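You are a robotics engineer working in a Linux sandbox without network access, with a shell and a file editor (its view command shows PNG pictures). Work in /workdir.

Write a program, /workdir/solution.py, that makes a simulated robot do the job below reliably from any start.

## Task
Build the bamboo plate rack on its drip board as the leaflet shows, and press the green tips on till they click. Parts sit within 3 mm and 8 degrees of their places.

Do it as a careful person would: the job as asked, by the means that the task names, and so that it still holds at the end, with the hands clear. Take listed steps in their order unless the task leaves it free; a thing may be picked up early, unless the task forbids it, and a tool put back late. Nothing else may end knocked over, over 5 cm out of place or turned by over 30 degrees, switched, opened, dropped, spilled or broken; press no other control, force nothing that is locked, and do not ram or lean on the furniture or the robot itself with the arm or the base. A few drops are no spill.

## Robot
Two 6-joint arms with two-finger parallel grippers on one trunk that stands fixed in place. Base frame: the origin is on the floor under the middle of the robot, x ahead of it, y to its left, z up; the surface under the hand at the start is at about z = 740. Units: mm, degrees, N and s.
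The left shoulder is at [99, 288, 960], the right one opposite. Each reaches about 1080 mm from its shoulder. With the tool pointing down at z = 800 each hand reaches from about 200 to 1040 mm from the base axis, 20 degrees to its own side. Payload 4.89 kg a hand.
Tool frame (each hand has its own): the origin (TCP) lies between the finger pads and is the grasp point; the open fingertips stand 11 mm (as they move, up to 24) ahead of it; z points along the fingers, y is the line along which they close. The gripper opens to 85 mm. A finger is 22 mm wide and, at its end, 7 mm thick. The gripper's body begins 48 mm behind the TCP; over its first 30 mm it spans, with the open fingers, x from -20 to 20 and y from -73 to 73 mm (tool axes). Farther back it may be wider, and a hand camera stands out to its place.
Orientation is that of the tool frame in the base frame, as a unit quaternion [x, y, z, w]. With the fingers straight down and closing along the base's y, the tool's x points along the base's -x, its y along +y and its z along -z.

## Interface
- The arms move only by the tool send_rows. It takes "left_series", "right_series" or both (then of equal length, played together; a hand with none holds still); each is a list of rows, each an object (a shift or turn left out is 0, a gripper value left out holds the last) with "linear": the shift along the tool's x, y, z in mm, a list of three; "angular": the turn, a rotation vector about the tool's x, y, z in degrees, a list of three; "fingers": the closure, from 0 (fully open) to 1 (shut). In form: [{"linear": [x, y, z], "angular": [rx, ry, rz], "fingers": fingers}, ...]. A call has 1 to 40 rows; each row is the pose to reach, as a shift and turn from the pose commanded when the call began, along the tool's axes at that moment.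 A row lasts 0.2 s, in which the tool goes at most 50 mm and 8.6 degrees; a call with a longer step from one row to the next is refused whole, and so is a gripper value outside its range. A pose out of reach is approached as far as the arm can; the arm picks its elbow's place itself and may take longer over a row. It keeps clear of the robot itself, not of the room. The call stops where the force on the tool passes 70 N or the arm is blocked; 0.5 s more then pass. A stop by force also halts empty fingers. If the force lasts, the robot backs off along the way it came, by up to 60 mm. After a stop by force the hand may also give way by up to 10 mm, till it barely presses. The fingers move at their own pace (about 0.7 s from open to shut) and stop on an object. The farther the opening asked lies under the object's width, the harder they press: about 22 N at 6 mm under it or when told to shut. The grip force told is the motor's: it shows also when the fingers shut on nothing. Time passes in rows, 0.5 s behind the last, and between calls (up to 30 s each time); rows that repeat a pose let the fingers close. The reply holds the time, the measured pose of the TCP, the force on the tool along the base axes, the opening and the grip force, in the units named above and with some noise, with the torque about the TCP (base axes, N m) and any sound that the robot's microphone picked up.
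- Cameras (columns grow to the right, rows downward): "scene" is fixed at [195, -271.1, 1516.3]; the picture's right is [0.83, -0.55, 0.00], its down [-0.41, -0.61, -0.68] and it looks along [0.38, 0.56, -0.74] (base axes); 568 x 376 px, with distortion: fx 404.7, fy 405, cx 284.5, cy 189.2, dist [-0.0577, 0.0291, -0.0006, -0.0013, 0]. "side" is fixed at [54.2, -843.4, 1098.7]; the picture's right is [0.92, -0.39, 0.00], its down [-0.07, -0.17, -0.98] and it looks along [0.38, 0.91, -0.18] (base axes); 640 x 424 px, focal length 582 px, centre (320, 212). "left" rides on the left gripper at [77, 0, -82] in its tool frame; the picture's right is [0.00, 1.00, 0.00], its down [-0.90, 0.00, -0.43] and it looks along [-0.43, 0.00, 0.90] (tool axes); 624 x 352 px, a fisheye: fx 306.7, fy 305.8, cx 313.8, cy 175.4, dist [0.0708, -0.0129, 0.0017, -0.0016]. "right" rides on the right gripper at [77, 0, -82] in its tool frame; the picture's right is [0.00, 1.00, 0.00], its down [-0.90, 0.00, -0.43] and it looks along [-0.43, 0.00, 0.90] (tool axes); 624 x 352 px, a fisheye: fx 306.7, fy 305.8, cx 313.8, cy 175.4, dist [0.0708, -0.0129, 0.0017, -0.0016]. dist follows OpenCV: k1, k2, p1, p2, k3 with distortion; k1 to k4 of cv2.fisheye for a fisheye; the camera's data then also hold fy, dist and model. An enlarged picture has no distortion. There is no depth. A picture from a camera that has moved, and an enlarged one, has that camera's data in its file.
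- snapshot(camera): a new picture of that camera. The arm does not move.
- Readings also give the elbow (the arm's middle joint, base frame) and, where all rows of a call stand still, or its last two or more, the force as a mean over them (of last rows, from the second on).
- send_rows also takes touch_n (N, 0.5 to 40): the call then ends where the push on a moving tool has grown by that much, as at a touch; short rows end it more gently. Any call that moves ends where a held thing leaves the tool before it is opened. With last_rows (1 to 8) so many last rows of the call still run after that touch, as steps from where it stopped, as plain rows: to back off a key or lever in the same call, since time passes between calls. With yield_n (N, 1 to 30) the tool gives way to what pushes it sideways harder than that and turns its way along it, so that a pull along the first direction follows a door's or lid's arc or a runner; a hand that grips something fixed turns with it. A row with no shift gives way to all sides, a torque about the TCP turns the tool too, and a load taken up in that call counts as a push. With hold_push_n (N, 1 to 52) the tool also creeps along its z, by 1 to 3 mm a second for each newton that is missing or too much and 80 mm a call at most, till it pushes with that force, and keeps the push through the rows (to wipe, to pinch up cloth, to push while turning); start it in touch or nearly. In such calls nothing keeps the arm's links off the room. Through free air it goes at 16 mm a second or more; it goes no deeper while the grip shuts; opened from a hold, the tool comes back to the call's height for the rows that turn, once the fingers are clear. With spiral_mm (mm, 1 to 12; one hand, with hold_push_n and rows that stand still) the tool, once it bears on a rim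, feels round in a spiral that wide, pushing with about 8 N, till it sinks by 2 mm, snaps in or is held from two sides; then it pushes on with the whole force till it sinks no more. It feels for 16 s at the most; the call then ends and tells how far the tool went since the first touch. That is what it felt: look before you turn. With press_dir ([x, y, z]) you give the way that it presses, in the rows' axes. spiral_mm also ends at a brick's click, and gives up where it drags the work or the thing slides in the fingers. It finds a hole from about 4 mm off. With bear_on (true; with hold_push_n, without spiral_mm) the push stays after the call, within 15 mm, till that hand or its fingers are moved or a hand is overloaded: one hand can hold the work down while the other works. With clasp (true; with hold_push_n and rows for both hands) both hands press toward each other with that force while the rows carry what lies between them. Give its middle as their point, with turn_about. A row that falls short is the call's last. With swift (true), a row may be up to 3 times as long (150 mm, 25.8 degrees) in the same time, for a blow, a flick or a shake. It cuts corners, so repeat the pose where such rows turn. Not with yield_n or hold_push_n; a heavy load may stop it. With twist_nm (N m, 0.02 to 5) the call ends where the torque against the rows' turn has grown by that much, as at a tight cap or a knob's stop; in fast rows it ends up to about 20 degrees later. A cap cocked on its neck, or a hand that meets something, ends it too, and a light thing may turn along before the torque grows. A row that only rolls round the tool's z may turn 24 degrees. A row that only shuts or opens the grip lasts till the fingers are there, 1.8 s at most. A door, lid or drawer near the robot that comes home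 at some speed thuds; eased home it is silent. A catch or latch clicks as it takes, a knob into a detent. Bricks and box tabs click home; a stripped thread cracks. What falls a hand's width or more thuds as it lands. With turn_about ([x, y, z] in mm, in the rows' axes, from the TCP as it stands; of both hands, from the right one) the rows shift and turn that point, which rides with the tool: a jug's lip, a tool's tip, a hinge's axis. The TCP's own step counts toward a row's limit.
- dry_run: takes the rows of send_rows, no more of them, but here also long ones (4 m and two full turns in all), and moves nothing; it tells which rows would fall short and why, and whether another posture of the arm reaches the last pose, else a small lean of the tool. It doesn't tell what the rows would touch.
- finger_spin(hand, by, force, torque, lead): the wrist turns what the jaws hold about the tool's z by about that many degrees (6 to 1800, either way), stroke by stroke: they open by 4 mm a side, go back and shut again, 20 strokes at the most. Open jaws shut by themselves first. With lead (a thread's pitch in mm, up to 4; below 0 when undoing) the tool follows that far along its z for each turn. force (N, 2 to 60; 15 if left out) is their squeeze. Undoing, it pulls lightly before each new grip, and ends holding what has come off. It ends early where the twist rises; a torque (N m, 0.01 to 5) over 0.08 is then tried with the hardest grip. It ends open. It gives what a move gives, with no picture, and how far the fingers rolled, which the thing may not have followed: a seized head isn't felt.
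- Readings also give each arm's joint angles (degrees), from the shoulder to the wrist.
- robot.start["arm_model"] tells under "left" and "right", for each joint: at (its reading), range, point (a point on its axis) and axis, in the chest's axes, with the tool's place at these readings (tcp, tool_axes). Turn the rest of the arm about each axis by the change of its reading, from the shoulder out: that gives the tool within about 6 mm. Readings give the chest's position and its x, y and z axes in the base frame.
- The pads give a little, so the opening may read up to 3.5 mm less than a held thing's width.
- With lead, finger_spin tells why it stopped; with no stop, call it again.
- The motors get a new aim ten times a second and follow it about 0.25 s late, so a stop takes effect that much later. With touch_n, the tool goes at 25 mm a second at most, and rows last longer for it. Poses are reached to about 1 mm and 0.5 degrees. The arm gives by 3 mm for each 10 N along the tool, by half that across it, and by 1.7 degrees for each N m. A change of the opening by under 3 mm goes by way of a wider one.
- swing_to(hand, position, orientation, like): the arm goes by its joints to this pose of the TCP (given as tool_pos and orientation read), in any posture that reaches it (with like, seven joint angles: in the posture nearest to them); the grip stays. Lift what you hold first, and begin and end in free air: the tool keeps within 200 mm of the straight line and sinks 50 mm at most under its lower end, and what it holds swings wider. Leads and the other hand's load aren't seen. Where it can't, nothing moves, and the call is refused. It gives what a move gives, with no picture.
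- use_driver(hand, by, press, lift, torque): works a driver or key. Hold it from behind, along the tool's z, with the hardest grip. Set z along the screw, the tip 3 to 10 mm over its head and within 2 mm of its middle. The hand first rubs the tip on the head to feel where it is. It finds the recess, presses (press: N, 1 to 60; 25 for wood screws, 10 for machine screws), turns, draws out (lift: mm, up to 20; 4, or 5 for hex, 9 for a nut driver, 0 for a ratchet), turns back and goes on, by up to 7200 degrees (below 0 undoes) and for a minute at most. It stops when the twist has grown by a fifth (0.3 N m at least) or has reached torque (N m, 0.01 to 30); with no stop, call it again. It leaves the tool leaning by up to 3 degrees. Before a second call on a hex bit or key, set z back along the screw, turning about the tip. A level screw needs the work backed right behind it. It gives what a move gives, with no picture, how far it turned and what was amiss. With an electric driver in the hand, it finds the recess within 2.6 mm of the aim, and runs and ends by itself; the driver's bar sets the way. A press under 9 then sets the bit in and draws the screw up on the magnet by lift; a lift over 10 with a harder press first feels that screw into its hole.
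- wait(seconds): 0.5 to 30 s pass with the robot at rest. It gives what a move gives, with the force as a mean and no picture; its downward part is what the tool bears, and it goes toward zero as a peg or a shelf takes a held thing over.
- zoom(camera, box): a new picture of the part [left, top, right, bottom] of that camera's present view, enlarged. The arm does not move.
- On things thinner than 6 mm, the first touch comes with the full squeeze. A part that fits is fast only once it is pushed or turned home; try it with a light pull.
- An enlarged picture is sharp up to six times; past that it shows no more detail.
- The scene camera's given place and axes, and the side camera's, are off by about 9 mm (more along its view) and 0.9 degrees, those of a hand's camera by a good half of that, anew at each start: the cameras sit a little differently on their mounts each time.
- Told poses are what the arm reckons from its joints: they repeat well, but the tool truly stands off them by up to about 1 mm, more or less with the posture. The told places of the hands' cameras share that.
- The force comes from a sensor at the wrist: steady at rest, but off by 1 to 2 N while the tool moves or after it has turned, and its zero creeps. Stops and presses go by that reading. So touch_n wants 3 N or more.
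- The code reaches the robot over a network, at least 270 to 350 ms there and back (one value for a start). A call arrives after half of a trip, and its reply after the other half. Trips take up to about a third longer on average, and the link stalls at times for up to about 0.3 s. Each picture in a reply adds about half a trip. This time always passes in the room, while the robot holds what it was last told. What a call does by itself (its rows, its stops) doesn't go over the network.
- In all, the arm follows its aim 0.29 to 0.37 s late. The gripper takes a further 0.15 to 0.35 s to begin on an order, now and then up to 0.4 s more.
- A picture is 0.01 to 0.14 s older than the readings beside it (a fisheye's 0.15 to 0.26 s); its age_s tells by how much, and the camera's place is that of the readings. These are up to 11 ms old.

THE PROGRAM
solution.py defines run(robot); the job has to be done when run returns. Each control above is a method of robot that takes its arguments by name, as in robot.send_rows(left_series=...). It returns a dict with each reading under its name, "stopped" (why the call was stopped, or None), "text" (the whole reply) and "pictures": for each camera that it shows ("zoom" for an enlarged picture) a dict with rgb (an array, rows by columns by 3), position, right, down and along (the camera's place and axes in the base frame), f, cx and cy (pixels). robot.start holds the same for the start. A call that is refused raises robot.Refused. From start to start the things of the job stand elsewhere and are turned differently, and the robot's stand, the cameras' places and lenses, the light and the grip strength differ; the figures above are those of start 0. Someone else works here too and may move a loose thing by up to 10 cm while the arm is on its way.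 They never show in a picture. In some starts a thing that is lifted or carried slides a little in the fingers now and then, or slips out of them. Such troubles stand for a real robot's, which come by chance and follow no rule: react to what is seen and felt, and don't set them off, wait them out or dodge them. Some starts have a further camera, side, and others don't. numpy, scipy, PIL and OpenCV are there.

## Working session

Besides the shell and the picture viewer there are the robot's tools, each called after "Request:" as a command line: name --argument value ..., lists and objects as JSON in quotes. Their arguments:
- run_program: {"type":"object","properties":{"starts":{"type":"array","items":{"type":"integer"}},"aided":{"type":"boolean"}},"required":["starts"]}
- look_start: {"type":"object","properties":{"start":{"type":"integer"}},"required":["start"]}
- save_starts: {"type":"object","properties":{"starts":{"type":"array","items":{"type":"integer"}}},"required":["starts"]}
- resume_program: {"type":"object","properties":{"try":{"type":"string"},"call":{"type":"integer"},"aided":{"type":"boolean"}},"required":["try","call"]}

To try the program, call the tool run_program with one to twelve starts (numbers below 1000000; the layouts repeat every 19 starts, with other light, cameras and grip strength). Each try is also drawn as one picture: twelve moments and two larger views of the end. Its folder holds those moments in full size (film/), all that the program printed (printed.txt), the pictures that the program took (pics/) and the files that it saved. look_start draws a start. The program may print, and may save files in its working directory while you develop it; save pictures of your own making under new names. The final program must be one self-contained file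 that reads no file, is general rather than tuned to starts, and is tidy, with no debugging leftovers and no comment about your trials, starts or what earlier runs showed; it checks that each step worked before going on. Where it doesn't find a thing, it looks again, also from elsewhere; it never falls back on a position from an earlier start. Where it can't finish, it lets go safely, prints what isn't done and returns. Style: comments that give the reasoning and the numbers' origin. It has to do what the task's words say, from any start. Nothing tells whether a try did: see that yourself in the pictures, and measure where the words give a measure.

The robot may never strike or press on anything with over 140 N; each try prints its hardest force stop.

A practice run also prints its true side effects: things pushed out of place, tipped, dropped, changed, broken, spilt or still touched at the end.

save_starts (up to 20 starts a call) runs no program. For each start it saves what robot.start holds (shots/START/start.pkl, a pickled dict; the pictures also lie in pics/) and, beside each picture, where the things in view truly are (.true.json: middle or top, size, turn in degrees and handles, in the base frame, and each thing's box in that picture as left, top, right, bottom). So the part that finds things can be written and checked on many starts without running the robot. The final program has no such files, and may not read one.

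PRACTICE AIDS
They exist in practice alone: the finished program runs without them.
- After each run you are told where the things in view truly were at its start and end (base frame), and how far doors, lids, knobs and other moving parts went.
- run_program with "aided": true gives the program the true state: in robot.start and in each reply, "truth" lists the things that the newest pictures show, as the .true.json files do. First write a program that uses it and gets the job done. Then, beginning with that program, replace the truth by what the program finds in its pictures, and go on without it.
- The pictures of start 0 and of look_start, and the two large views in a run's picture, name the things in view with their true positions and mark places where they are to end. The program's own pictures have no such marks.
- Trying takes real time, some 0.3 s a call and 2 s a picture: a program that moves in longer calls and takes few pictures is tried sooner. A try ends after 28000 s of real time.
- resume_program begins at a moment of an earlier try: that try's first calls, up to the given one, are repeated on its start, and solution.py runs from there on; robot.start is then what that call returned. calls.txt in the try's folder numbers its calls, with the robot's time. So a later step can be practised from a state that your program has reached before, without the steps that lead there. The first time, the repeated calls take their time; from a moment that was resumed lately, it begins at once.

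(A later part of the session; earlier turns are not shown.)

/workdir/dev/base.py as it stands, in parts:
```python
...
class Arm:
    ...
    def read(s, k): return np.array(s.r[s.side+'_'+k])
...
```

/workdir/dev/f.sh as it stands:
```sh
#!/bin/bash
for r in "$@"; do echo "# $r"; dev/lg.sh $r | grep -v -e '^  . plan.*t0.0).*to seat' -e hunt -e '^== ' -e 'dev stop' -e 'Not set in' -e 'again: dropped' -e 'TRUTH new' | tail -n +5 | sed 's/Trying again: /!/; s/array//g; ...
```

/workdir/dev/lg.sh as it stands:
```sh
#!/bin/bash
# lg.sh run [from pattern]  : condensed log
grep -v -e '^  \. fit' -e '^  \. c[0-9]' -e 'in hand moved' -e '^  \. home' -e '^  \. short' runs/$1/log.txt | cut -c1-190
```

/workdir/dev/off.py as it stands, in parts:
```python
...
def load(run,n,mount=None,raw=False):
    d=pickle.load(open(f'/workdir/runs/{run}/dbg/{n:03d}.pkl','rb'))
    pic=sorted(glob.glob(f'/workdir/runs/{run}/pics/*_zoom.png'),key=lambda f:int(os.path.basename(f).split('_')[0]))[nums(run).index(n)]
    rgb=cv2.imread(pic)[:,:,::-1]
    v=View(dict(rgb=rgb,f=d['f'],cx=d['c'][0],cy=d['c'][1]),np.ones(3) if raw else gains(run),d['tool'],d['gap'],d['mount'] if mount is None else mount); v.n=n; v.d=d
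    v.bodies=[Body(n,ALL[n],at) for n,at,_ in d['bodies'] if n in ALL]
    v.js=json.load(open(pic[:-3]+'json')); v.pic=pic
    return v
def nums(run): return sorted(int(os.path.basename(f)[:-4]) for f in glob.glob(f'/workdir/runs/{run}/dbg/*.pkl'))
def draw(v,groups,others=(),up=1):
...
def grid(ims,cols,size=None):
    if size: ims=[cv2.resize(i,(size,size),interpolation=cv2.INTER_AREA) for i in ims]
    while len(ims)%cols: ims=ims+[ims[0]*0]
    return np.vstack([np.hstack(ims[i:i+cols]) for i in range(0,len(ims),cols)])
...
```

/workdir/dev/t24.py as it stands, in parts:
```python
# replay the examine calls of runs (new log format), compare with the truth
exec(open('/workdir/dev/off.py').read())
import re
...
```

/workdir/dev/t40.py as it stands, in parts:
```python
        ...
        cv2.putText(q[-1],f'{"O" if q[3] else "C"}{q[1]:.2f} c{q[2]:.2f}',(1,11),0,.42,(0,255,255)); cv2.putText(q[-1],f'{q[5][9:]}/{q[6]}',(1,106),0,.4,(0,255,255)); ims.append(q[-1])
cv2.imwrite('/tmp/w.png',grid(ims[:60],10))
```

Request:
run_program --starts '[2125,2127,2130,2133,2136,2139,2140,2142]' --aided true

```text
start 2125: the program ran to its end; ended at 950 s after 411 calls; force stops 0; side effects: none; picture: runs/024_start2125/film.png
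truly, at the start (base frame, mm): drip board middle [752.0, 210.0, 750.0], turned -88.0 degrees; cross bar middle [742.0, 388.0, 750.0], turned -2.0 degrees; long rail middle [477.0, 269.0, 751.0], turned 42.0 degrees; cross bar middle [752.0, 452.0, 750.0], turned -16.0 degrees; long rail middle [632.0, 228.0, 751.0], turned -90.0 degrees; short peg middle [662.0, 23.0, 790.0], turned -92.0 degrees; short peg middle [660.0, -21.0, 790.0], turned -92.0 degrees; short peg middle [706.0, 22.0, 790.0], turned -92.0 degrees; short peg middle [704.0, -22.0, 790.0], turned -92.0 degrees; short peg middle [750.0, 20.0, 790.0], turned -92.0 degrees; short peg middle [748.0, -24.0, 790.0], turned -92.0 degrees; tall peg middle [794.0, 19.0, 808.0], turned -92.0 degrees; tall peg middle [792.0, -25.0, 808.0], turned -92.0 degrees; tall peg middle [838.0, 17.0, 808.0], turned -92.0 degrees; tall peg middle [836.0, -27.0, 808.0], turned -92.0 degrees; spoon pot middle [596.0, 402.0, 783.0], turned -118.0 degrees
truly, at the end (base frame, mm): drip board middle [752.0, 210.0, 750.0], turned -88.0 degrees; cross bar middle [753.0, 171.0, 761.0], turned 2.0 degrees; long rail middle [708.0, 245.0, 762.0], turned 93.0 degrees; cross bar middle [747.0, 323.0, 761.0], turned 2.0 degrees; long rail middle [792.0, 249.0, 762.0], turned -88.0 degrees; short peg middle [790.0, 286.0, 799.0], turned -87.0 degrees; short peg middle [792.0, 249.0, 799.0], turned -103.0 degrees; short peg middle [794.0, 210.0, 799.0], turned -88.0 degrees; short peg middle [706.0, 283.0, 799.0], turned -88.0 degrees; short peg middle [708.0, 245.0, 799.0], turned -101.0 degrees; short peg middle [709.0, 207.0, 799.0], turned -132.0 degrees; tall peg middle [789.0, 324.0, 817.0], turned -87.0 degrees; tall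 peg middle [796.0, 173.0, 817.0], turned -87.0 degrees; tall peg middle [705.0, 321.0, 817.0], turned -88.0 degrees; tall peg middle [711.0, 169.0, 817.0], turned -87.0 degrees; spoon pot middle [756.0, 110.0, 793.0], turned 70.0 degrees
dropped spoon pot
The rack is built.
 real 1570s cpu 207s

start 2127: the program ran to its end; ended at 2636 s after 875 calls; force stops 0; side effects: none; picture: runs/024_start2127/film.png
truly, at the start (base frame, mm): drip board middle [680.0, 212.0, 750.0], turned -87.0 degrees; cross bar middle [661.0, 411.0, 750.0], turned 23.0 degrees; long rail middle [386.0, 261.0, 751.0], turned 35.0 degrees; cross bar middle [786.0, 463.0, 750.0], turned 88.0 degrees; long rail middle [538.0, 253.0, 751.0], turned -74.0 degrees; short peg middle [609.0, 35.0, 790.0], turned -91.0 degrees; short peg middle [608.0, -9.0, 790.0], turned -91.0 degrees; short peg middle [653.0, 35.0, 790.0], turned -91.0 degrees; short peg middle [652.0, -9.0, 790.0], turned -91.0 degrees; short peg middle [697.0, 34.0, 790.0], turned -91.0 degrees; short peg middle [696.0, -10.0, 790.0], turned -91.0 degrees; tall peg middle [741.0, 33.0, 808.0], turned -91.0 degrees; tall peg middle [740.0, -11.0, 808.0], turned -91.0 degrees; tall peg middle [785.0, 33.0, 808.0], turned -91.0 degrees; tall peg middle [784.0, -11.0, 808.0], turned -91.0 degrees; spoon pot middle [496.0, 419.0, 783.0], turned -14.0 degrees
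truly, at the end (base frame, mm): drip board middle [680.0, 212.0, 750.0], turned -87.0 degrees; cross bar middle [674.0, 324.0, 761.0], turned 3.0 degrees; long rail middle [636.0, 246.0, 762.0], turned 93.0 degrees; cross bar middle [682.0, 172.0, 761.0], turned 3.0 degrees; long rail middle [720.0, 250.0, 762.0], turned -87.0 degrees; short peg middle [718.0, 289.0, 799.0], turned -87.0 degrees; short peg middle [720.0, 250.0, 799.0], turned -87.0 degrees; short peg middle [722.0, 213.0, 799.0], turned -82.0 degrees; short peg middle [634.0, 284.0, 799.0], turned -53.0 degrees; short peg middle [636.0, 245.0, 799.0], turned -118.0 degrees; short peg middle [638.0, 207.0, 799.0], turned -121.0 degrees; tall peg middle [717.0, 326.0, 817.0], turned -87.0 degrees; tall peg middle [724.0, 174.0, 817.0], turned -87.0 degrees; tall peg middle [632.0, 321.0, 817.0], turned -31.0 degrees; tall peg middle [640.0, 170.0, 817.0], turned -99.0 degrees; spoon pot middle [685.0, 111.0, 793.0], turned -162.0 degrees
dropped short peg
the tall peg cannot be set in as it is held
the place of the tall peg was not where it had been
dropped tip
SKIPPED a tip could not be set in
SKIPPED no tip is to be found
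dropped spoon pot
The rack is built.
 real 4327s cpu 1103s

start 2130: the program ran to its end; ended at 2506 s after 815 calls; force stops 0; side effects: none; picture: runs/024_start2130/film.png
truly, at the start (base frame, mm): drip board middle [698.0, 232.0, 750.0], turned -90.0 degrees; cross bar middle [430.0, 476.0, 750.0], turned 15.0 degrees; long rail middle [575.0, 230.0, 751.0], turned -80.0 degrees; cross bar middle [729.0, 438.0, 750.0], turned 150.0 degrees; long rail middle [814.0, 150.0, 751.0], turned -86.0 degrees; short peg middle [592.0, 47.0, 790.0], turned -94.0 degrees; short peg middle [589.0, 3.0, 790.0], turned -94.0 degrees; short peg middle [636.0, 44.0, 790.0], turned -94.0 degrees; short peg middle [633.0, 0.0, 790.0], turned -94.0 degrees; short peg middle [680.0, 41.0, 790.0], turned -94.0 degrees; short peg middle [677.0, -3.0, 790.0], turned -94.0 degrees; tall peg middle [724.0, 38.0, 808.0], turned -94.0 degrees; tall peg middle [721.0, -6.0, 808.0], turned -94.0 degrees; tall peg middle [768.0, 35.0, 808.0], turned -94.0 degrees; tall peg middle [765.0, -9.0, 808.0], turned -94.0 degrees; spoon pot middle [607.0, 442.0, 783.0], turned 63.0 degrees
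truly, at the end (base frame, mm): drip board middle [698.0, 232.0, 750.0], turned -90.0 degrees; cross bar middle [698.0, 344.0, 761.0], turned 0.0 degrees; long rail middle [656.0, 268.0, 762.0], turned -90.0 degrees; cross bar middle [697.0, 192.0, 761.0], turned 180.0 degrees; long rail middle [740.0, 268.0, 762.0], turned -90.0 degrees; short peg middle [740.0, 306.0, 799.0], turned -15.0 degrees; short peg middle [650.0, 67.0, 746.0], turned 94.0 degrees; short peg middle [740.0, 268.0, 799.0], turned -90.0 degrees; short peg middle [740.0, 230.0, 799.0], turned -90.0 degrees; short peg middle [656.0, 306.0, 799.0], turned -90.0 degrees; short peg middle [656.0, 268.0, 799.0], turned -135.0 degrees; tall peg middle [740.0, 344.0, 817.0], turned 55.0 degrees; tall peg middle [739.0, 192.0, 817.0], turned -91.0 degrees; tall peg middle [656.0, 344.0, 817.0], turned -91.0 degrees; tall peg middle [655.0, 192.0, 817.0], turned -90.0 degrees; spoon pot middle [697.0, 131.0, 793.0], turned 63.0 degrees
the long rail is not where it was
dropped short peg
the short peg is out of the reach of the fingers
SKIPPED a short peg could not be set in
dropped tall peg
dropped tip
The rack is built.
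 real 7308s cpu 4124s

start 2133: the program ran to its end; ended at 1398 s after 557 calls; force stops 0; side effects: none; picture: runs/024_start2133/film.png
truly, at the start (base frame, mm): drip board middle [687.0, 262.0, 750.0], turned -94.0 degrees; cross bar middle [485.0, 440.0, 750.0], turned -54.0 degrees; long rail middle [436.0, -32.0, 751.0], turned 81.0 degrees; cross bar middle [747.0, 483.0, 750.0], turned 143.0 degrees; long rail middle [544.0, 247.0, 751.0], turned -90.0 degrees; short peg middle [569.0, 82.0, 790.0], turned -90.0 degrees; short peg middle [569.0, 38.0, 790.0], turned -90.0 degrees; short peg middle [613.0, 82.0, 790.0], turned -90.0 degrees; short peg middle [613.0, 38.0, 790.0], turned -90.0 degrees; short peg middle [657.0, 82.0, 790.0], turned -90.0 degrees; short peg middle [657.0, 38.0, 790.0], turned -90.0 degrees; tall peg middle [701.0, 82.0, 808.0], turned -90.0 degrees; tall peg middle [701.0, 38.0, 808.0], turned -90.0 degrees; tall peg middle [745.0, 82.0, 808.0], turned -90.0 degrees; tall peg middle [745.0, 38.0, 808.0], turned -90.0 degrees; spoon pot middle [465.0, 258.0, 783.0], turned -37.0 degrees
truly, at the end (base frame, mm): drip board middle [687.0, 262.0, 750.0], turned -94.0 degrees; cross bar middle [695.0, 374.0, 761.0], turned -4.0 degrees; long rail middle [648.0, 301.0, 762.0], turned 86.0 degrees; cross bar middle [684.0, 222.0, 761.0], turned 176.0 degrees; long rail middle [731.0, 295.0, 762.0], turned -94.0 degrees; short peg middle [734.0, 332.0, 799.0], turned -94.0 degrees; short peg middle [731.0, 295.0, 799.0], turned -123.0 degrees; short peg middle [729.0, 257.0, 799.0], turned -94.0 degrees; short peg middle [650.0, 339.0, 799.0], turned -94.0 degrees; short peg middle [648.0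, 301.0, 799.0], turned -109.0 degrees; short peg middle [645.0, 263.0, 799.0], turned -49.0 degrees; tall peg middle [737.0, 371.0, 817.0], turned 53.0 degrees; tall peg middle [726.0, 219.0, 817.0], turned -94.0 degrees; tall peg middle [653.0, 376.0, 817.0], turned -94.0 degrees; tall peg middle [642.0, 225.0, 817.0], turned -94.0 degrees; spoon pot middle [680.0, 162.0, 793.0], turned -42.0 degrees
stopped in row 16 (left hand): the held thing left the tool
dropped tall peg
dropped tip
the place of the tip was not where it had been
dropped spoon pot
The rack is built.
 real 2355s cpu 374s

start 2136: the program ran to its end; ended at 3001 s after 1153 calls; force stops 0; side effects: none; picture: runs/024_start2136/film.png
truly, at the start (base frame, mm): drip board middle [670.0, 280.0, 750.0], turned -90.0 degrees; cross bar middle [705.0, 487.0, 750.0], turned -173.0 degrees; long rail middle [421.0, 283.0, 751.0], turned -47.0 degrees; cross bar middle [448.0, 519.0, 750.0], turned 159.0 degrees; long rail middle [533.0, 340.0, 751.0], turned -98.0 degrees; short peg middle [602.0, 102.0, 790.0], turned -91.0 degrees; short peg middle [601.0, 58.0, 790.0], turned -91.0 degrees; short peg middle [646.0, 101.0, 790.0], turned -91.0 degrees; short peg middle [645.0, 57.0, 790.0], turned -91.0 degrees; short peg middle [690.0, 100.0, 790.0], turned -91.0 degrees; short peg middle [689.0, 56.0, 790.0], turned -91.0 degrees; tall peg middle [734.0, 99.0, 808.0], turned -91.0 degrees; tall peg middle [733.0, 55.0, 808.0], turned -91.0 degrees; tall peg middle [778.0, 98.0, 808.0], turned -91.0 degrees; tall peg middle [777.0, 54.0, 808.0], turned -91.0 degrees; spoon pot middle [450.0, 431.0, 783.0], turned 38.0 degrees
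truly, at the end (base frame, mm): drip board middle [671.0, 280.0, 750.0], turned -90.0 degrees; cross bar middle [671.0, 240.0, 761.0], turned -180.0 degrees; long rail middle [630.0, 316.0, 762.0], turned -90.0 degrees; cross bar middle [672.0, 392.0, 761.0], turned -179.0 degrees; long rail middle [714.0, 317.0, 762.0], turned -90.0 degrees; short peg middle [713.0, 355.0, 799.0], turned -90.0 degrees; short peg middle [713.0, 317.0, 799.0], turned -90.0 degrees; short peg middle [714.0, 279.0, 799.0], turned -90.0 degrees; short peg middle [630.0, 354.0, 799.0], turned -90.0 degrees; short peg middle [629.0, 316.0, 799.0], turned -101.0 degrees; short peg middle [629.0, 278.0, 799.0], turned -75.0 degrees; tall peg middle [714.0, 392.0, 817.0], turned -90.0 degrees; tall peg middle [713.0, 241.0, 817.0], turned -90.0 degrees; tall peg middle [677.0, 445.0, 761.0], turned 150.0 degrees; tall peg middle [629.0, 240.0, 817.0], turned -90.0 degrees; spoon pot middle [450.0, 431.0, 783.0], turned 38.0 degrees
ip hangs askew in the fingers
the place of the tip was not where it had been
SKIPPED a tip could not be set in
dropped tip
the tip lies the other way round
the place of the tip was not where it had been
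the tip did not go home
there is no place to put the tip down
Stopped: a tip could not be set in
 real 5725s cpu 1463s

start 2139: the program ran to its end; ended at 1707 s after 697 calls; force stops 0; side effects: none; picture: runs/024_start2139/film.png
truly, at the start (base frame, mm): drip board middle [707.0, 244.0, 750.0], turned -88.0 degrees; cross bar middle [699.0, 415.0, 750.0], turned -2.0 degrees; long rail middle [490.0, 356.0, 751.0], turned 9.0 degrees; cross bar middle [490.0, 437.0, 750.0], turned 165.0 degrees; long rail middle [414.0, 208.0, 751.0], turned 75.0 degrees; short peg middle [551.0, -11.0, 790.0], turned -80.0 degrees; short peg middle [559.0, -55.0, 790.0], turned -80.0 degrees; short peg middle [595.0, -4.0, 790.0], turned -80.0 degrees; short peg middle [602.0, -47.0, 790.0], turned -80.0 degrees; short peg middle [638.0, 4.0, 790.0], turned -80.0 degrees; short peg middle [646.0, -39.0, 790.0], turned -80.0 degrees; tall peg middle [681.0, 12.0, 808.0], turned -80.0 degrees; tall peg middle [689.0, -31.0, 808.0], turned -80.0 degrees; tall peg middle [725.0, 20.0, 808.0], turned -80.0 degrees; tall peg middle [732.0, -24.0, 808.0], turned -80.0 degrees; spoon pot middle [612.0, 483.0, 783.0], turned 65.0 degrees
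truly, at the end (base frame, mm): drip board middle [707.0, 244.0, 750.0], turned -88.0 degrees; cross bar middle [702.0, 356.0, 761.0], turned 2.0 degrees; long rail middle [747.0, 282.0, 762.0], turned 92.0 degrees; cross bar middle [709.0, 204.0, 761.0], turned -178.0 degrees; long rail middle [664.0, 278.0, 762.0], turned 92.0 degrees; short peg middle [746.0, 320.0, 799.0], turned -74.0 degrees; short peg middle [747.0, 281.0, 799.0], turned 6.0 degrees; short peg middle [749.0, 243.0, 799.0], turned -97.0 degrees; short peg middle [662.0, 316.0, 799.0], turned 42.0 degrees; short peg middle [663.0, 278.0, 799.0], turned -127.0 degrees; short peg middle [665.0, 240.0, 799.0], turned 153.0 degrees; tall peg middle [744.0, 358.0, 817.0], turned -73.0 degrees; tall peg middle [785.0, 260.0, 761.0], turned -23.0 degrees; tall peg middle [660.0, 354.0, 817.0], turned -73.0 degrees; tall peg middle [666.0, 202.0, 817.0], turned -73.0 degrees; spoon pot middle [612.0, 483.0, 783.0], turned 65.0 degrees
the place of the cross bar was not where it had been
dropped cross bar
the place of the long rail was not where it had been
dropped short peg
dropped tip
the place of the tip was not where it had been
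Stopped: a tip could not be set in
 real 2942s cpu 514s

start 2140: the program ran to its end; ended at 1491 s after 656 calls; force stops 0; side effects: none; picture: runs/024_start2140/film.png
truly, at the start (base frame, mm): drip board middle [661.0, 366.0, 750.0], turned 88.0 degrees; cross bar middle [792.0, 259.0, 750.0], turned -84.0 degrees; long rail middle [529.0, 385.0, 751.0], turned -103.0 degrees; cross bar middle [644.0, 615.0, 750.0], turned 168.0 degrees; long rail middle [372.0, 468.0, 751.0], turned 100.0 degrees; short peg middle [577.0, 137.0, 790.0], turned -90.0 degrees; short peg middle [577.0, 93.0, 790.0], turned -90.0 degrees; short peg middle [621.0, 137.0, 790.0], turned -90.0 degrees; short peg middle [621.0, 93.0, 790.0], turned -90.0 degrees; short peg middle [665.0, 137.0, 790.0], turned -90.0 degrees; short peg middle [665.0, 93.0, 790.0], turned -90.0 degrees; tall peg middle [709.0, 137.0, 808.0], turned -90.0 degrees; tall peg middle [709.0, 93.0, 808.0], turned -90.0 degrees; tall peg middle [753.0, 137.0, 808.0], turned -90.0 degrees; tall peg middle [753.0, 93.0, 808.0], turned -90.0 degrees; spoon pot middle [468.0, 602.0, 783.0], turned 106.0 degrees
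truly, at the end (base frame, mm): drip board middle [661.0, 366.0, 750.0], turned 88.0 degrees; cross bar middle [657.0, 254.0, 761.0], turned -1.0 degrees; long rail middle [702.0, 328.0, 762.0], turned -92.0 degrees; cross bar middle [663.0, 405.0, 761.0], turned 178.0 degrees; long rail middle [618.0, 331.0, 762.0], turned 88.0 degrees; short peg middle [700.0, 290.0, 799.0], turned -92.0 degrees; short peg middle [702.0, 329.0, 799.0], turned -92.0 degrees; short peg middle [703.0, 366.0, 799.0], turned -142.0 degrees; short peg middle [616.0, 292.0, 799.0], turned -92.0 degrees; short peg middle [618.0, 330.0, 799.0], turned -106.0 degrees; short peg middle [648.0, 339.0, 791.0], turned -46.0 degrees; tall peg middle [699.0, 253.0, 817.0], turned -93.0 degrees; tall peg middle [705.0, 404.0, 817.0], turned -90.0 degrees; tall peg middle [615.0, 255.0, 817.0], turned -92.0 degrees; tall peg middle [621.0, 407.0, 817.0], turned -156.0 degrees; spoon pot middle [665.0, 467.0, 793.0], turned 104.0 degrees
dropped short peg
SKIPPED no short peg is to be found
dropped tall peg
The rack is built.
 real 2319s cpu 302s

start 2142: the program ran to its end; ended at 1640 s after 689 calls; force stops 0; side effects: none; picture: runs/024_start2142/film.png
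truly, at the start (base frame, mm): drip board middle [695.0, 274.0, 750.0], turned -91.0 degrees; cross bar middle [742.0, 451.0, 750.0], turned 9.0 degrees; long rail middle [436.0, 172.0, 751.0], turned -177.0 degrees; cross bar middle [746.0, 526.0, 750.0], turned -180.0 degrees; long rail middle [477.0, 377.0, 751.0], turned 16.0 degrees; short peg middle [590.0, 88.0, 790.0], turned -87.0 degrees; short peg middle [593.0, 44.0, 790.0], turned -87.0 degrees; short peg middle [634.0, 90.0, 790.0], turned -87.0 degrees; short peg middle [637.0, 46.0, 790.0], turned -87.0 degrees; short peg middle [678.0, 92.0, 790.0], turned -87.0 degrees; short peg middle [681.0, 48.0, 790.0], turned -87.0 degrees; tall peg middle [722.0, 95.0, 808.0], turned -87.0 degrees; tall peg middle [724.0, 51.0, 808.0], turned -87.0 degrees; tall peg middle [766.0, 97.0, 808.0], turned -87.0 degrees; tall peg middle [768.0, 53.0, 808.0], turned -87.0 degrees; spoon pot middle [529.0, 484.0, 783.0], turned 116.0 degrees
truly, at the end (base frame, mm): drip board middle [695.0, 274.0, 750.0], turned -91.0 degrees; cross bar middle [694.0, 235.0, 761.0], turned -1.0 degrees; long rail middle [653.0, 311.0, 762.0], turned -91.0 degrees; cross bar middle [697.0, 387.0, 761.0], turned 179.0 degrees; long rail middle [737.0, 310.0, 762.0], turned 89.0 degrees; short peg middle [738.0, 347.0, 799.0], turned -113.0 degrees; short peg middle [737.0, 310.0, 799.0], turned -46.0 degrees; short peg middle [737.0, 272.0, 799.0], turned -91.0 degrees; short peg middle [653.0, 350.0, 799.0], turned -76.0 degrees; short peg middle [653.0, 311.0, 799.0], turned -105.0 degrees; short peg middle [652.0, 273.0, 799.0], turned -46.0 degrees; tall peg middle [739.0, 386.0, 817.0], turned -91.0 degrees; tall peg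 middle [736.0, 234.0, 817.0], turned -93.0 degrees; tall peg middle [655.0, 388.0, 817.0], turned 122.0 degrees; tall peg middle [652.0, 236.0, 817.0], turned -138.0 degrees; spoon pot middle [693.0, 173.0, 793.0], turned 3.0 degrees
dropped short peg
the place of the short peg was not where it had been
dropped tall peg
dropped tip
the tip did not go home
dropped tip
dropped spoon pot
stopped in row 13 (left hand): the held thing left the tool
there is no clear way for the hand
The rack is built.
 real 2823s cpu 405s
```

```bash
cd /workdir; dev/f.sh 024_start2139 | sed -n '/DROP tip/,$p' | head -14;  dev/f.sh 024_start2136 | sed -n '/DROP tip/,$p' | head -40; dev/f.sh 024_start2127 | sed -n '/DROP tip/,$p' | head -30
```

```text
DROP tip [750.45 206.05 919.83] call 506
ex call 521 tip(750.6,205.9,878.3|120.8 t18.0)
plan tip(750.6,205.9,878.3|120.8 t18.0) w17 cost 0 yaw 119 lean [-2.  4.] at [-5.4  0.  25.1] to seat
!the place of the tip was not where it had been
Stopped: a tip could not be set in
DROP tip [717.39 395.44 912.34] call 801
DROP tip [634.21 395.76 911.31] call 848
in hand NOT FOUND [-0. -0. -0.] [-0. -0.  0.] foot [0. 0. 0.]
!the place of the tip was not where it had been
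in hand NOT FOUND [-0. -0. -0.] [ 0.  0. -0.] foot [0. 0. 0.]
!the tip hangs askew in the fingers
SKIPPED a tip could not be set in
DROP tip [633.32 242.51 911.48] call 1024
ex call 1039 tip(666.1,294.4,760.5|142.3 t90.4)
plan tip(666.1,294.4,760.5|142.3 t90.4) w19 cost 60 yaw 6 lean [-0. -0.] at [-17.1   5.3   8. ] to tip(440.9,148.2,748.5|150.
!the tip lies the other way round
plan tip(676.2,307.1,760.4|142.2 t89.6) w19 cost 60 yaw 6 lean [-0. -0.] at [-17.1  -5.3   8. ] to tip(449.2,162.5,748.5|150.
plan tip(449.2,162.5,748.5|150.0 t90.0) w17 cost 9 yaw -120 lean [ 26. -15.] at [-19.4  -5.9  13.9] to seat
!the tip did not go home
!there is no place to put the tip down
Stopped: a tip could not be set in
DROP tip [726.79 177.63 912.  ] call 411
ex call 426 tip(747.1,193.9,768.3|66.6 t152.4)
plan NONE tip(747.1,193.9,768.3|66.6 t152.4)
stroke tip(747.1,193.9,768.3|66.6 t152.4) (([754.47, 190.63, 795.54]), ((-24.145265178169293), ([12.27, 27.38, -0.  ])), ([10
ex call 442 tip(747.2,193.8,768.2|-171.5 t152.2)
plan NONE tip(747.2,193.8,768.2|-171.5 t152.2)
stroke tip(747.2,193.8,768.2|-171.5 t152.2) (([754.52, 190.62, 795.37]), ((-23.518021068392976), ([11.97, 27.51, -0.  ])), ([
ex call 458 tip(747.4,193.8,768.5|-18.5 t151.5)
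plan NONE tip(747.4,193.8,768.5|-18.5 t151.5)
stroke tip(747.4,193.8,768.5|-18.5 t151.5) (([754.68, 190.62, 795.8 ]), ((-23.778433480309197), ([12.1 , 27.45, -0.  ])), ([1
ex call 474 tip(747.4,193.8,768.4|65.4 t151.2)
plan NONE tip(747.4,193.8,768.4|65.4 t151.2)
stroke tip(747.4,193.8,768.4|65.4 t151.2) (([754.64, 190.6 , 795.64]), ((-23.626013160483467), ([12.02, 27.49, -0.  ])), ([10
ex call 490 tip(747.2,194.0,768.2|61.0 t152.6)
plan NONE tip(747.2,194.0,768.2|61.0 t152.6)
stroke tip(747.2,194.0,768.2|61.0 t152.6) (([754.54, 190.7 , 795.39]), ((-23.880234338201166), ([12.14, 27.43, -0.  ])), ([10
ex call 506 tip(747.2,193.8,767.9|-179.5 t152.3)
plan NONE tip(747.2,193.8,767.9|-179.5 t152.3)
stroke tip(747.2,193.8,767.9|-179.5 t152.3) (([754.55, 190.52, 795.12]), ((-23.94847476478535), ([12.18, 27.42, -0.  ])), ([1
ex call 522 tip(747.1,194.0,768.5|179.6 t152.5)
plan NONE tip(747.1,194.0,768.5|179.6 t152.5)
stroke tip(747.1,194.0,768.5|179.6 t152.5) (([754.56, 190.89, 795.73]), ((-22.70786590455698), ([11.58, 27.67, -0.  ])), ([10
ex call 538 tip(747.2,193.8,768.5|16.1 t152.7)
plan NONE tip(747.2,193.8,768.5|16.1 t152.7)
stroke tip(747.2,193.8,768.5|16.1 t152.7) (([754.52, 190.57, 795.67]), ((-23.89195147802532), ([12.15, 27.43, -0.  ])), ([10.
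ex call 554 tip(747.3,194.0,768.0|-174.9 t152.7)
plan NONE tip(747.3,194.0,768.0|-174.9 t152.7)
stroke tip(747.3,194.0,768.0|-174.9 t152.7) (([754.7 , 190.86, 795.17]), ((-22.83604539528994), ([11.64, 27.65, -0.  ])), ([1
ex call 570 tip(747.3,193.9,768.1|-171.4 t151.6)
plan NONE tip(747.3,193.9,768.1|-171.4 t151.6)
```

```bash
cd /workdir && sed -n '/call 521/,$p' runs/024_start2139/log.txt | grep -v 'fit v.* tip(' | head -14 | cut -c1-150; echo; sed -n '/call 801/,$p' runs/024_start2136/log.txt | grep -v -e 'fit v.* tip(' -e 'fit v.* board' | head -48 | cut -c1-150;  dev/f.sh 024_start2136 | sed -n '1,/DROP tip/p' | cut -c1-100 | head -24
```

```text
  . examine tip [751.2, 205.8, 883.4] call 521 tip(750.6,205.9,878.3|120.8 t18.0)
  . plan tip(750.6,205.9,878.3|120.8 t18.0) w17 cost 0 yaw 119 lean [-2.  4.] at [-5.4  0.  25.1] to seat
  . c526 t1305.0 n6 {'touch_n': 5} p [751.4, 208.6, 903.6] y120.10 F [-0.6, 0.3, 0.3] gap 31.3 
  . c527 t1306.6 n1  p [751.4, 208.6, 903.8] y120.10 F [-0.4, 0.5, 0.2] gap 16.7 
  . TRUTH new tall peg [785.0, 260.0, 761.0] -23.0 106
  . in hand moved [-0.21  0.18  0.87] [-0.01 -0.04 -0.  ] foot [-0.21  0.19  0.87]
  . fit v531 board(706.8,244.6,740.5|-87.6 t0.0) x10 agree 0.92 moved [-0.07  0.07 -0.  ] [ 0.    0.   -0.05]
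  . fit v531 tall peg(750.6,206.6,753.4|-87.4 t2.6) x1 agree 0.21 moved [-0.02  0.02  0.  ] [ 0.01 -0.21  0.  ]
  . fit v534 board(706.5,244.8,740.5|-87.4 t0.0) x21 agree 0.70 moved [ 0.23  0.25 -0.  ] [0.  0.  0.2]
Trying again: the place of the tip was not where it had been
== tip call 536 t=1328.4
  . in hand moved [-0.08  0.05  0.06] [-0.02  0.    0.  ] foot [-0.08  0.06  0.06]
  . fit v539 board(706.7,245.3,740.5|-87.6 t0.0) x10 agree 0.77 moved [ 0.09 -0.33 -0.  ] [ 0.   0.  -0.2]
  . fit v539 tall peg(750.5,207.3,753.4|-87.5 t4.9) x1 agree 0.22 moved [ 0.    0.01 -0.  ] [-0.15  0.07  0.  ]

  . DROP tip [717.39 395.44 912.34] call 801
  . c802 t2162.8 n1  p [717.2, 396.5, 912.1] y16.44 F [0.3, 0.4, 0.0] gap 15.7 
Trying again: dropped tip
== tip call 804 t=2165.7
  . in hand moved [ 3.91  0.01 10.56] [ 0.06 -2.98 -0.  ] foot [ 3.18 -0.   10.55]
  . fit v807 tall peg(714.5,392.7,752.8|-90.2 t0.1) x1 agree 0.75 moved [-0.22 -0.08 -0.  ] [-0.12  0.12 -0.  ]
  . home [719.88 394.12 909.1 ] yaw 15.0 seat tip(714.7,392.7,872.8|0.0 t0.0)
  . c813 t2184.0 n10 {'touch_n': 7} p [720.7, 394.8, 910.7] y15.40 F [-0.4, -0.1, 1.2] gap 15.1 heard: snap | stopped in row 9 (left hand): TOUCH
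  . short 1.6
  . c814 t2185.5 n1  p [719.7, 393.8, 910.7] y15.40 F [-0.1, -0.2, 0.5] gap 30.8 
== tip call 817 t=2188.2
  . plan tip(699.1,-14.4,740.0|-0.0 t0.0) w17 cost 3 yaw 60 lean [-9.  5.] at [ 1.8  3.1 28. ] to seat
  . c822 t2200.8 n6 {'touch_n': 5} p [698.2, -12.7, 767.8] y59.72 F [0.3, 0.3, 0.7] gap 30.8 
  . c823 t2202.4 n1  p [698.3, -12.6, 767.8] y59.72 F [0.6, 0.3, 0.5] gap 16.7 
  . in hand moved [-0.22 -0.11 -0.43] [-0.05  0.03 -0.01] foot [-0.22 -0.1  -0.43]
  . fit v827 tall peg(714.0,240.0,752.8|-90.2 t0.6) x1 agree 0.84 moved [-0.29 -0.46 -0.  ] [-0.1   0.35 -0.  ]
  . home [714.99 242.37 900.2 ] yaw 60.0 seat tip(714.5,241.3,872.8|0.0 t0.0)
  . c832 t2220.9 n10 {'touch_n': 7} p [715.4, 241.8, 900.6] y60.13 F [-0.8, -0.3, 1.1] gap 16.7 heard: snap | stopped in row 10 (left hand): TOUCH
  . short 0.4
  . c833 t2222.5 n1  p [715.4, 241.8, 900.6] y60.13 F [-1.0, -0.6, 0.0] gap 30.8 
== tip call 836 t=2225.2
  . plan tip(550.3,111.0,740.0|0.0 t0.0) w17 cost 0 yaw 60 lean [ 0. -0.] at [-0.  -0.  26.4] to seat
  . c841 t2236.7 n6 {'touch_n': 5} p [549.5, 112.1, 765.9] y59.90 F [-0.8, 0.0, 0.5] gap 30.8 
  . c842 t2238.5 n1  p [549.7, 112.0, 766.0] y59.90 F [-0.2, 0.1, 0.1] gap 16.7 
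  . in hand moved [ 0.05  0.03 -0.49] [0.03 0.03 0.  ] foot [ 0.06  0.02 -0.49]
  . fit v846 tall peg(630.9,392.0,752.8|-89.7 t0.1) x1 agree 0.88 moved [-0.07 -0.12 -0.  ] [-0.05 -0.14 -0.  ]
  . home [631.22 392.75 898.31] yaw 60.0 seat tip(630.9,392.3,872.8|0.0 t0.0)
  . c848 t2253.2 n1  p [634.9, 396.1, 911.3] y60.93 F [-0.7, 0.3, 0.0] gap 26.7 
  . DROP tip [634.21 395.76 911.31] call 848
  . c849 t2254.9 n1  p [634.9, 396.2, 911.3] y60.93 F [-0.4, 0.3, 0.1] gap 16.7 
Trying again: dropped tip
  . TRUTH new tall peg [635.0, 399.0, 836.0] -90.0 11
== tip call 851 t=2257.8
  . TRUTH new tall peg [678.0, 444.0, 761.0] 148.0 106
  . in hand NOT FOUND [-0. -0. -0.] [-0. -0.  0.] foot [0. 0. 0.]
  . in hand moved [2.6  0.42 8.68] [-0.16  2.94  0.02] foot [3.29 0.45 8.63]
  . fit v854 tall peg(630.8,392.1,752.8|-89.7 t3.1) x1 agree 0.19 moved [ 0.01  0.   -0.  ] [0.09 0.25 0.  ]
Trying again: the place of the tip was not where it had been
== tip call 861 t=2278.4
  . in hand NOT FOUND [-0. -0. -0.] [ 0.  0. -0.] foot [0. 0. 0.]
  . in hand NOT FOUND [-0. -0. -0.] [ 0.  0. -0.] foot [0. 0. 0.]
Trying again: the tip hangs askew in the fingers
== tip call 868 t=2291.2
  . c870 t2299.1 n20 {'touch_n': 4} p [476.9, 277.9, 776.9] y60.00 F [-0.6, 0.4, 0.4] gap 16.7 stopped in row 18 (left hand): TOUCH
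  . c871 t2300.6 n1  p [477.0, 277.9, 776.9] y60.00 F [-0.8, 0.2, 0.0] gap 31.6 
== tip call 872 t=2301.9
  . plan tip(475.1,275.3,740.0|0.0 t0.0) w17 cost 0 yaw 60 lean [ 0. -0.] at [ 0.   0.  26.4] to seat
  . c877 t2310.3 n6 {'touch_n': 5} p [474.2, 274.2, 765.9] y60.00 F [-0.4, -0.3, 0.1] gap 31.6 
# 024_start2136
plan bar(448.5,519.1,740.0|-21.1 t0.0) w13.7 cost 56 yaw -111 lean [19. -7.] at [58.2 -3.2 37.8] to 
DROP rail [617.61 318.61 824.82] call 113
ex call 128 rail(636.8,318.8,768.7|90.1 t52.0)
plan rail(636.8,318.8,768.7|90.1 t52.0) w18 cost 8 yaw 90 lean [  0. -52.] at [ 0.   0.  26.4] to se
!the fingers met something at the rail
ex call 153 rail(637.2,318.7,768.4|-90.0 t52.0)
plan rail(637.2,318.7,768.4|-90.0 t52.0) w18 cost 8 yaw -90 lean [  0. -52.] at [ 0.   0.  26.4] to 
!the fingers missed the rail
ex call 175 rail(638.4,318.9,768.4|89.9 t53.5)
plan rail(638.4,318.9,768.4|89.9 t53.5) w18 cost 18 yaw 90 lean [  0. -54.] at [20.   0.  26.4] to s
ex call 200 rail(638.2,318.8,768.7|-90.1 t53.4)
plan rail(638.2,318.8,768.7|-90.1 t53.4) w18 cost 17 yaw -75 lean [ 34. -48.] at [ 6.8  0.  28.7] to
ex call 225 rail(638.5,318.5,768.8|-90.1 t54.3)
plan rail(638.5,318.5,768.8|-90.1 t54.3) w18 cost 18 yaw 90 lean [ -0. -54.] at [20.   0.  26.4] to 
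ex call 252 rail(637.2,318.3,767.7|89.9 t47.8)
plan rail(637.2,318.3,767.7|89.9 t47.8) w18 cost 18 yaw -90 lean [  0. -48.] at [-20.    0.   26.4] 
ex call 277 rail(637.1,318.4,767.8|89.9 t48.2)
plan rail(637.1,318.4,767.8|89.9 t48.2) w18 cost 22 yaw 104 lean [ 34. -43.] at [-6.8  0.  28.7] to 
ex call 302 rail(637.3,318.0,767.9|-90.1 t48.2)
plan rail(637.3,318.0,767.9|-90.1 t48.2) w18 cost 18 yaw -90 lean [ -0. -48.] at [-20.    0.   26.4]
ex call 327 rail(637.4,318.1,767.8|89.9 t48.3)
plan rail(637.4,318.1,767.8|89.9 t48.3) w18 cost 8 yaw 90 lean [ -0. -48.] at [ 0.   0.  26.4] to se
ex call 352 rail(637.4,318.1,768.0|-90.1 t48.0)
```

```bash
cd /workdir && export OMP_NUM_THREADS=1 && dev/f.sh 024_start2140 | cut -c1-110 | head -20; grep examine runs/024_start2140/log.txt | cut -c1-80 | head -12; dev/lg.sh 024_start2136 | sed -n '/call 352/,/== short/p' | grep -v -e hunt -e '==' -e TRUTH | cut -c1-120 | tail -12; cat > dev/show.py <<'E'
# show.py cols size run:n,n,n ...
exec(open('/workdir/dev/off.py').read())
ims=[]
for a in sys.argv[3:]:
    r,ns=a.split(':'); r=os.path.basename(glob.glob(f'/workdir/runs/{r.replace("_","_start")}')[0])
    for n in ns.split(','):
        n=max(k for k in nums(r) if k<=int(n)); im=draw(load(r,n),[]); cv2.putText(im,f'{r[9:]}/{n}',(5,30),0,1,(0,255,255),2); ims.append(im)
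cv2.imwrite('/tmp/w.png',grid(ims,int(sys.argv[1]),int(sys.argv[2])))
E
```

```text
# 024_start2140
DROP short peg [657.56 275.51 891.55] call 162
ex call 177 short peg(647.7,210.1,776.3|166.7 t90.0)
plan short peg(647.7,210.1,776.3|166.7 t90.0) w12 cost 0 yaw 79 lean [-0.  0.] at [-20.5   0.2  54. ] to short
plan short peg(347.4,210.3,745.6|170.0 t90.0) w12 cost 9 yaw 80 lean [-30.   5.] at [-22.8   0.3  58.5] to sea
DROP short peg [646.45 339.3  854.6 ] call 250
ex call 265 False
ex call 277 False
ex call 301 False
ex call 337 False
ex call 352 False
ex call 376 False
ex call 394 False
ex call 422 False
SKIPPED no short peg is to be found
DROP tall peg [707.75 407.12 879.27] call 457
DROP tall peg [624.   409.07 880.99] call 506
ex call 521 tall peg(626.6,413.3,782.0|168.5 t107.8)
plan tall peg(626.6,413.3,782.0|168.5 t107.8) w12 cost 3 yaw 155 lean [-4. -9.] at [21.8  1.6 88.1] to tall pe
plan tall peg(343.3,186.6,745.6|170.0 t90.0) w12 cost 9 yaw 80 lean [-30.   5.] at [22.7  1.7 96.5] to seat
  . examine short peg [647.3, 221.4, 754.6] call 177 short peg(647.7,210.1,776.3
  . examine short peg [659.5, 350.3, 754.6] call 265 False
  . examine short peg [667.7, 341.3, 754.6] call 277 False
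  . examine short peg [639.2, 342.0, 754.6] call 301 False
  . examine short peg [666.6, 308.1, 754.6] call 337 False
  . examine short peg [667.9, 341.5, 754.6] call 352 False
  . examine short peg [639.1, 341.9, 754.6] call 376 False
  . examine short peg [660.8, 328.8, 754.6] call 394 False
  . examine short peg [666.8, 307.8, 754.6] call 422 False
  . examine tall peg [558.7, 445.0, 754.6] call 521 tall peg(626.6,413.3,782.0|1
  . examine long rail [630.4, 307.6, 755.0] call 452 long rail(637.0,317.6,767.5|89.9 t45.5)
  . plan long rail(637.0,317.6,767.5|89.9 t45.5) w18 cost 27 yaw -77 lean [ 33. -41.] at [13.2  0.  28.7] to seat
Trying again: the fingers met something at the long rail
  . examine long rail [629.8, 324.9, 755.0] call 477 long rail(637.3,317.5,767.8|89.9 t46.3)
  . plan long rail(637.3,317.5,767.8|89.9 t46.3) w18 cost 27 yaw 99 lean [ 22. -44.] at [13.2  0.  28.7] to seat
Trying again: the fingers met something at the long rail
  . examine long rail [628.7, 307.3, 755.0] call 502 long rail(637.3,317.4,767.4|89.9 t46.6)
  . plan long rail(637.3,317.4,767.4|89.9 t46.6) w18 cost 17 yaw -77 lean [ 33. -42.] at [-6.8  0.  28.7] to seat
Trying again: the fingers met something at the long rail
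  . examine long rail [634.6, 325.3, 755.0] call 527 long rail(640.7,315.5,758.9|-90.1 t35.7)
  . plan long rail(640.7,315.5,758.9|-90.1 t35.7) w21 cost 73 yaw 88 lean [-10. -25.] at [ 3.9  4.2 34. ] to long rail(4
  . plan long rail(475.1,275.3,740.0|-80.0 t0.0) w18 cost 0 yaw 100 lean [ 0. -0.] at [ 0.   0.  26.4] to seat
```

```bash
cd /workdir && export OMP_NUM_THREADS=1 && python3 dev/show.py 3 400 024_2140:259,262,265 024_2127:420,423,426 024_2136:125,128,132; sed -n '/call 128/,/call 302/p' runs/024_start2136/log.txt | grep -e '^  . c' -e Trying | cut -c1-140 | head -24
```

```text
  . c133 t306.5 n7 {'touch_n': 5} p [615.2, 318.6, 815.2] y90.00 F [-1.4, 0.1, 0.4] gap 26.7 stopped in row 2 (left hand): TOUCH
Trying again: the fingers met something at the long rail
  . c158 t384.6 n7 {'touch_n': 5} p [614.9, 317.8, 785.6] y-90.18 F [-4.4, 1.6, 1.4] gap 29.7 stopped in row 7 (left hand): TOUCH
  . c160 t392.4 n1  p [615.4, 317.8, 787.7] y-90.18 F [-6.4, -0.3, 2.5] gap 27.5 
  . c161 t394.6 n1  p [613.3, 317.5, 788.6] y-90.18 F [-6.9, 0.4, 2.5] gap 33.2 
Trying again: the fingers missed the long rail
  . c180 t458.0 n6 {'touch_n': 5} p [619.5, 339.5, 810.1] y90.09 F [0.7, 0.0, 0.7] gap 27.5 stopped in row 3 (left hand): TOUCH
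Trying again: the fingers met something at the long rail
  . c205 t533.4 n6 {'touch_n': 5} p [615.5, 312.6, 811.9] y-74.40 F [1.2, -0.2, 2.0] gap 28.1 stopped in row 2 (left hand): TOUCH
Trying again: the fingers met something at the long rail
  . c230 t611.1 n6 {'touch_n': 5} p [616.2, 299.1, 784.7] y89.73 F [-1.4, -0.4, 3.5] gap 31.6 
  . c231 t613.3 n1  p [616.1, 299.0, 784.7] y89.73 F [-2.7, -0.9, 2.7] gap 29.2 
  . c232 t615.2 n1  p [615.3, 298.9, 787.8] y89.73 F [-1.5, -1.0, 2.2] gap 29.7 stopped in row 1 (left hand): the held thing left the tool; 
Trying again: the fingers missed the long rail
  . c257 t691.2 n7 {'touch_n': 5} p [617.5, 298.4, 814.9] y-90.27 F [-0.9, 0.0, 0.2] gap 26.5 stopped in row 2 (left hand): TOUCH
Trying again: the fingers met something at the long rail
  . c282 t766.6 n6 {'touch_n': 5} p [615.3, 311.0, 814.8] y103.71 F [-0.7, -0.7, 1.2] gap 27.5 stopped in row 3 (left hand): TOUCH
Trying again: the fingers met something at the long rail
```

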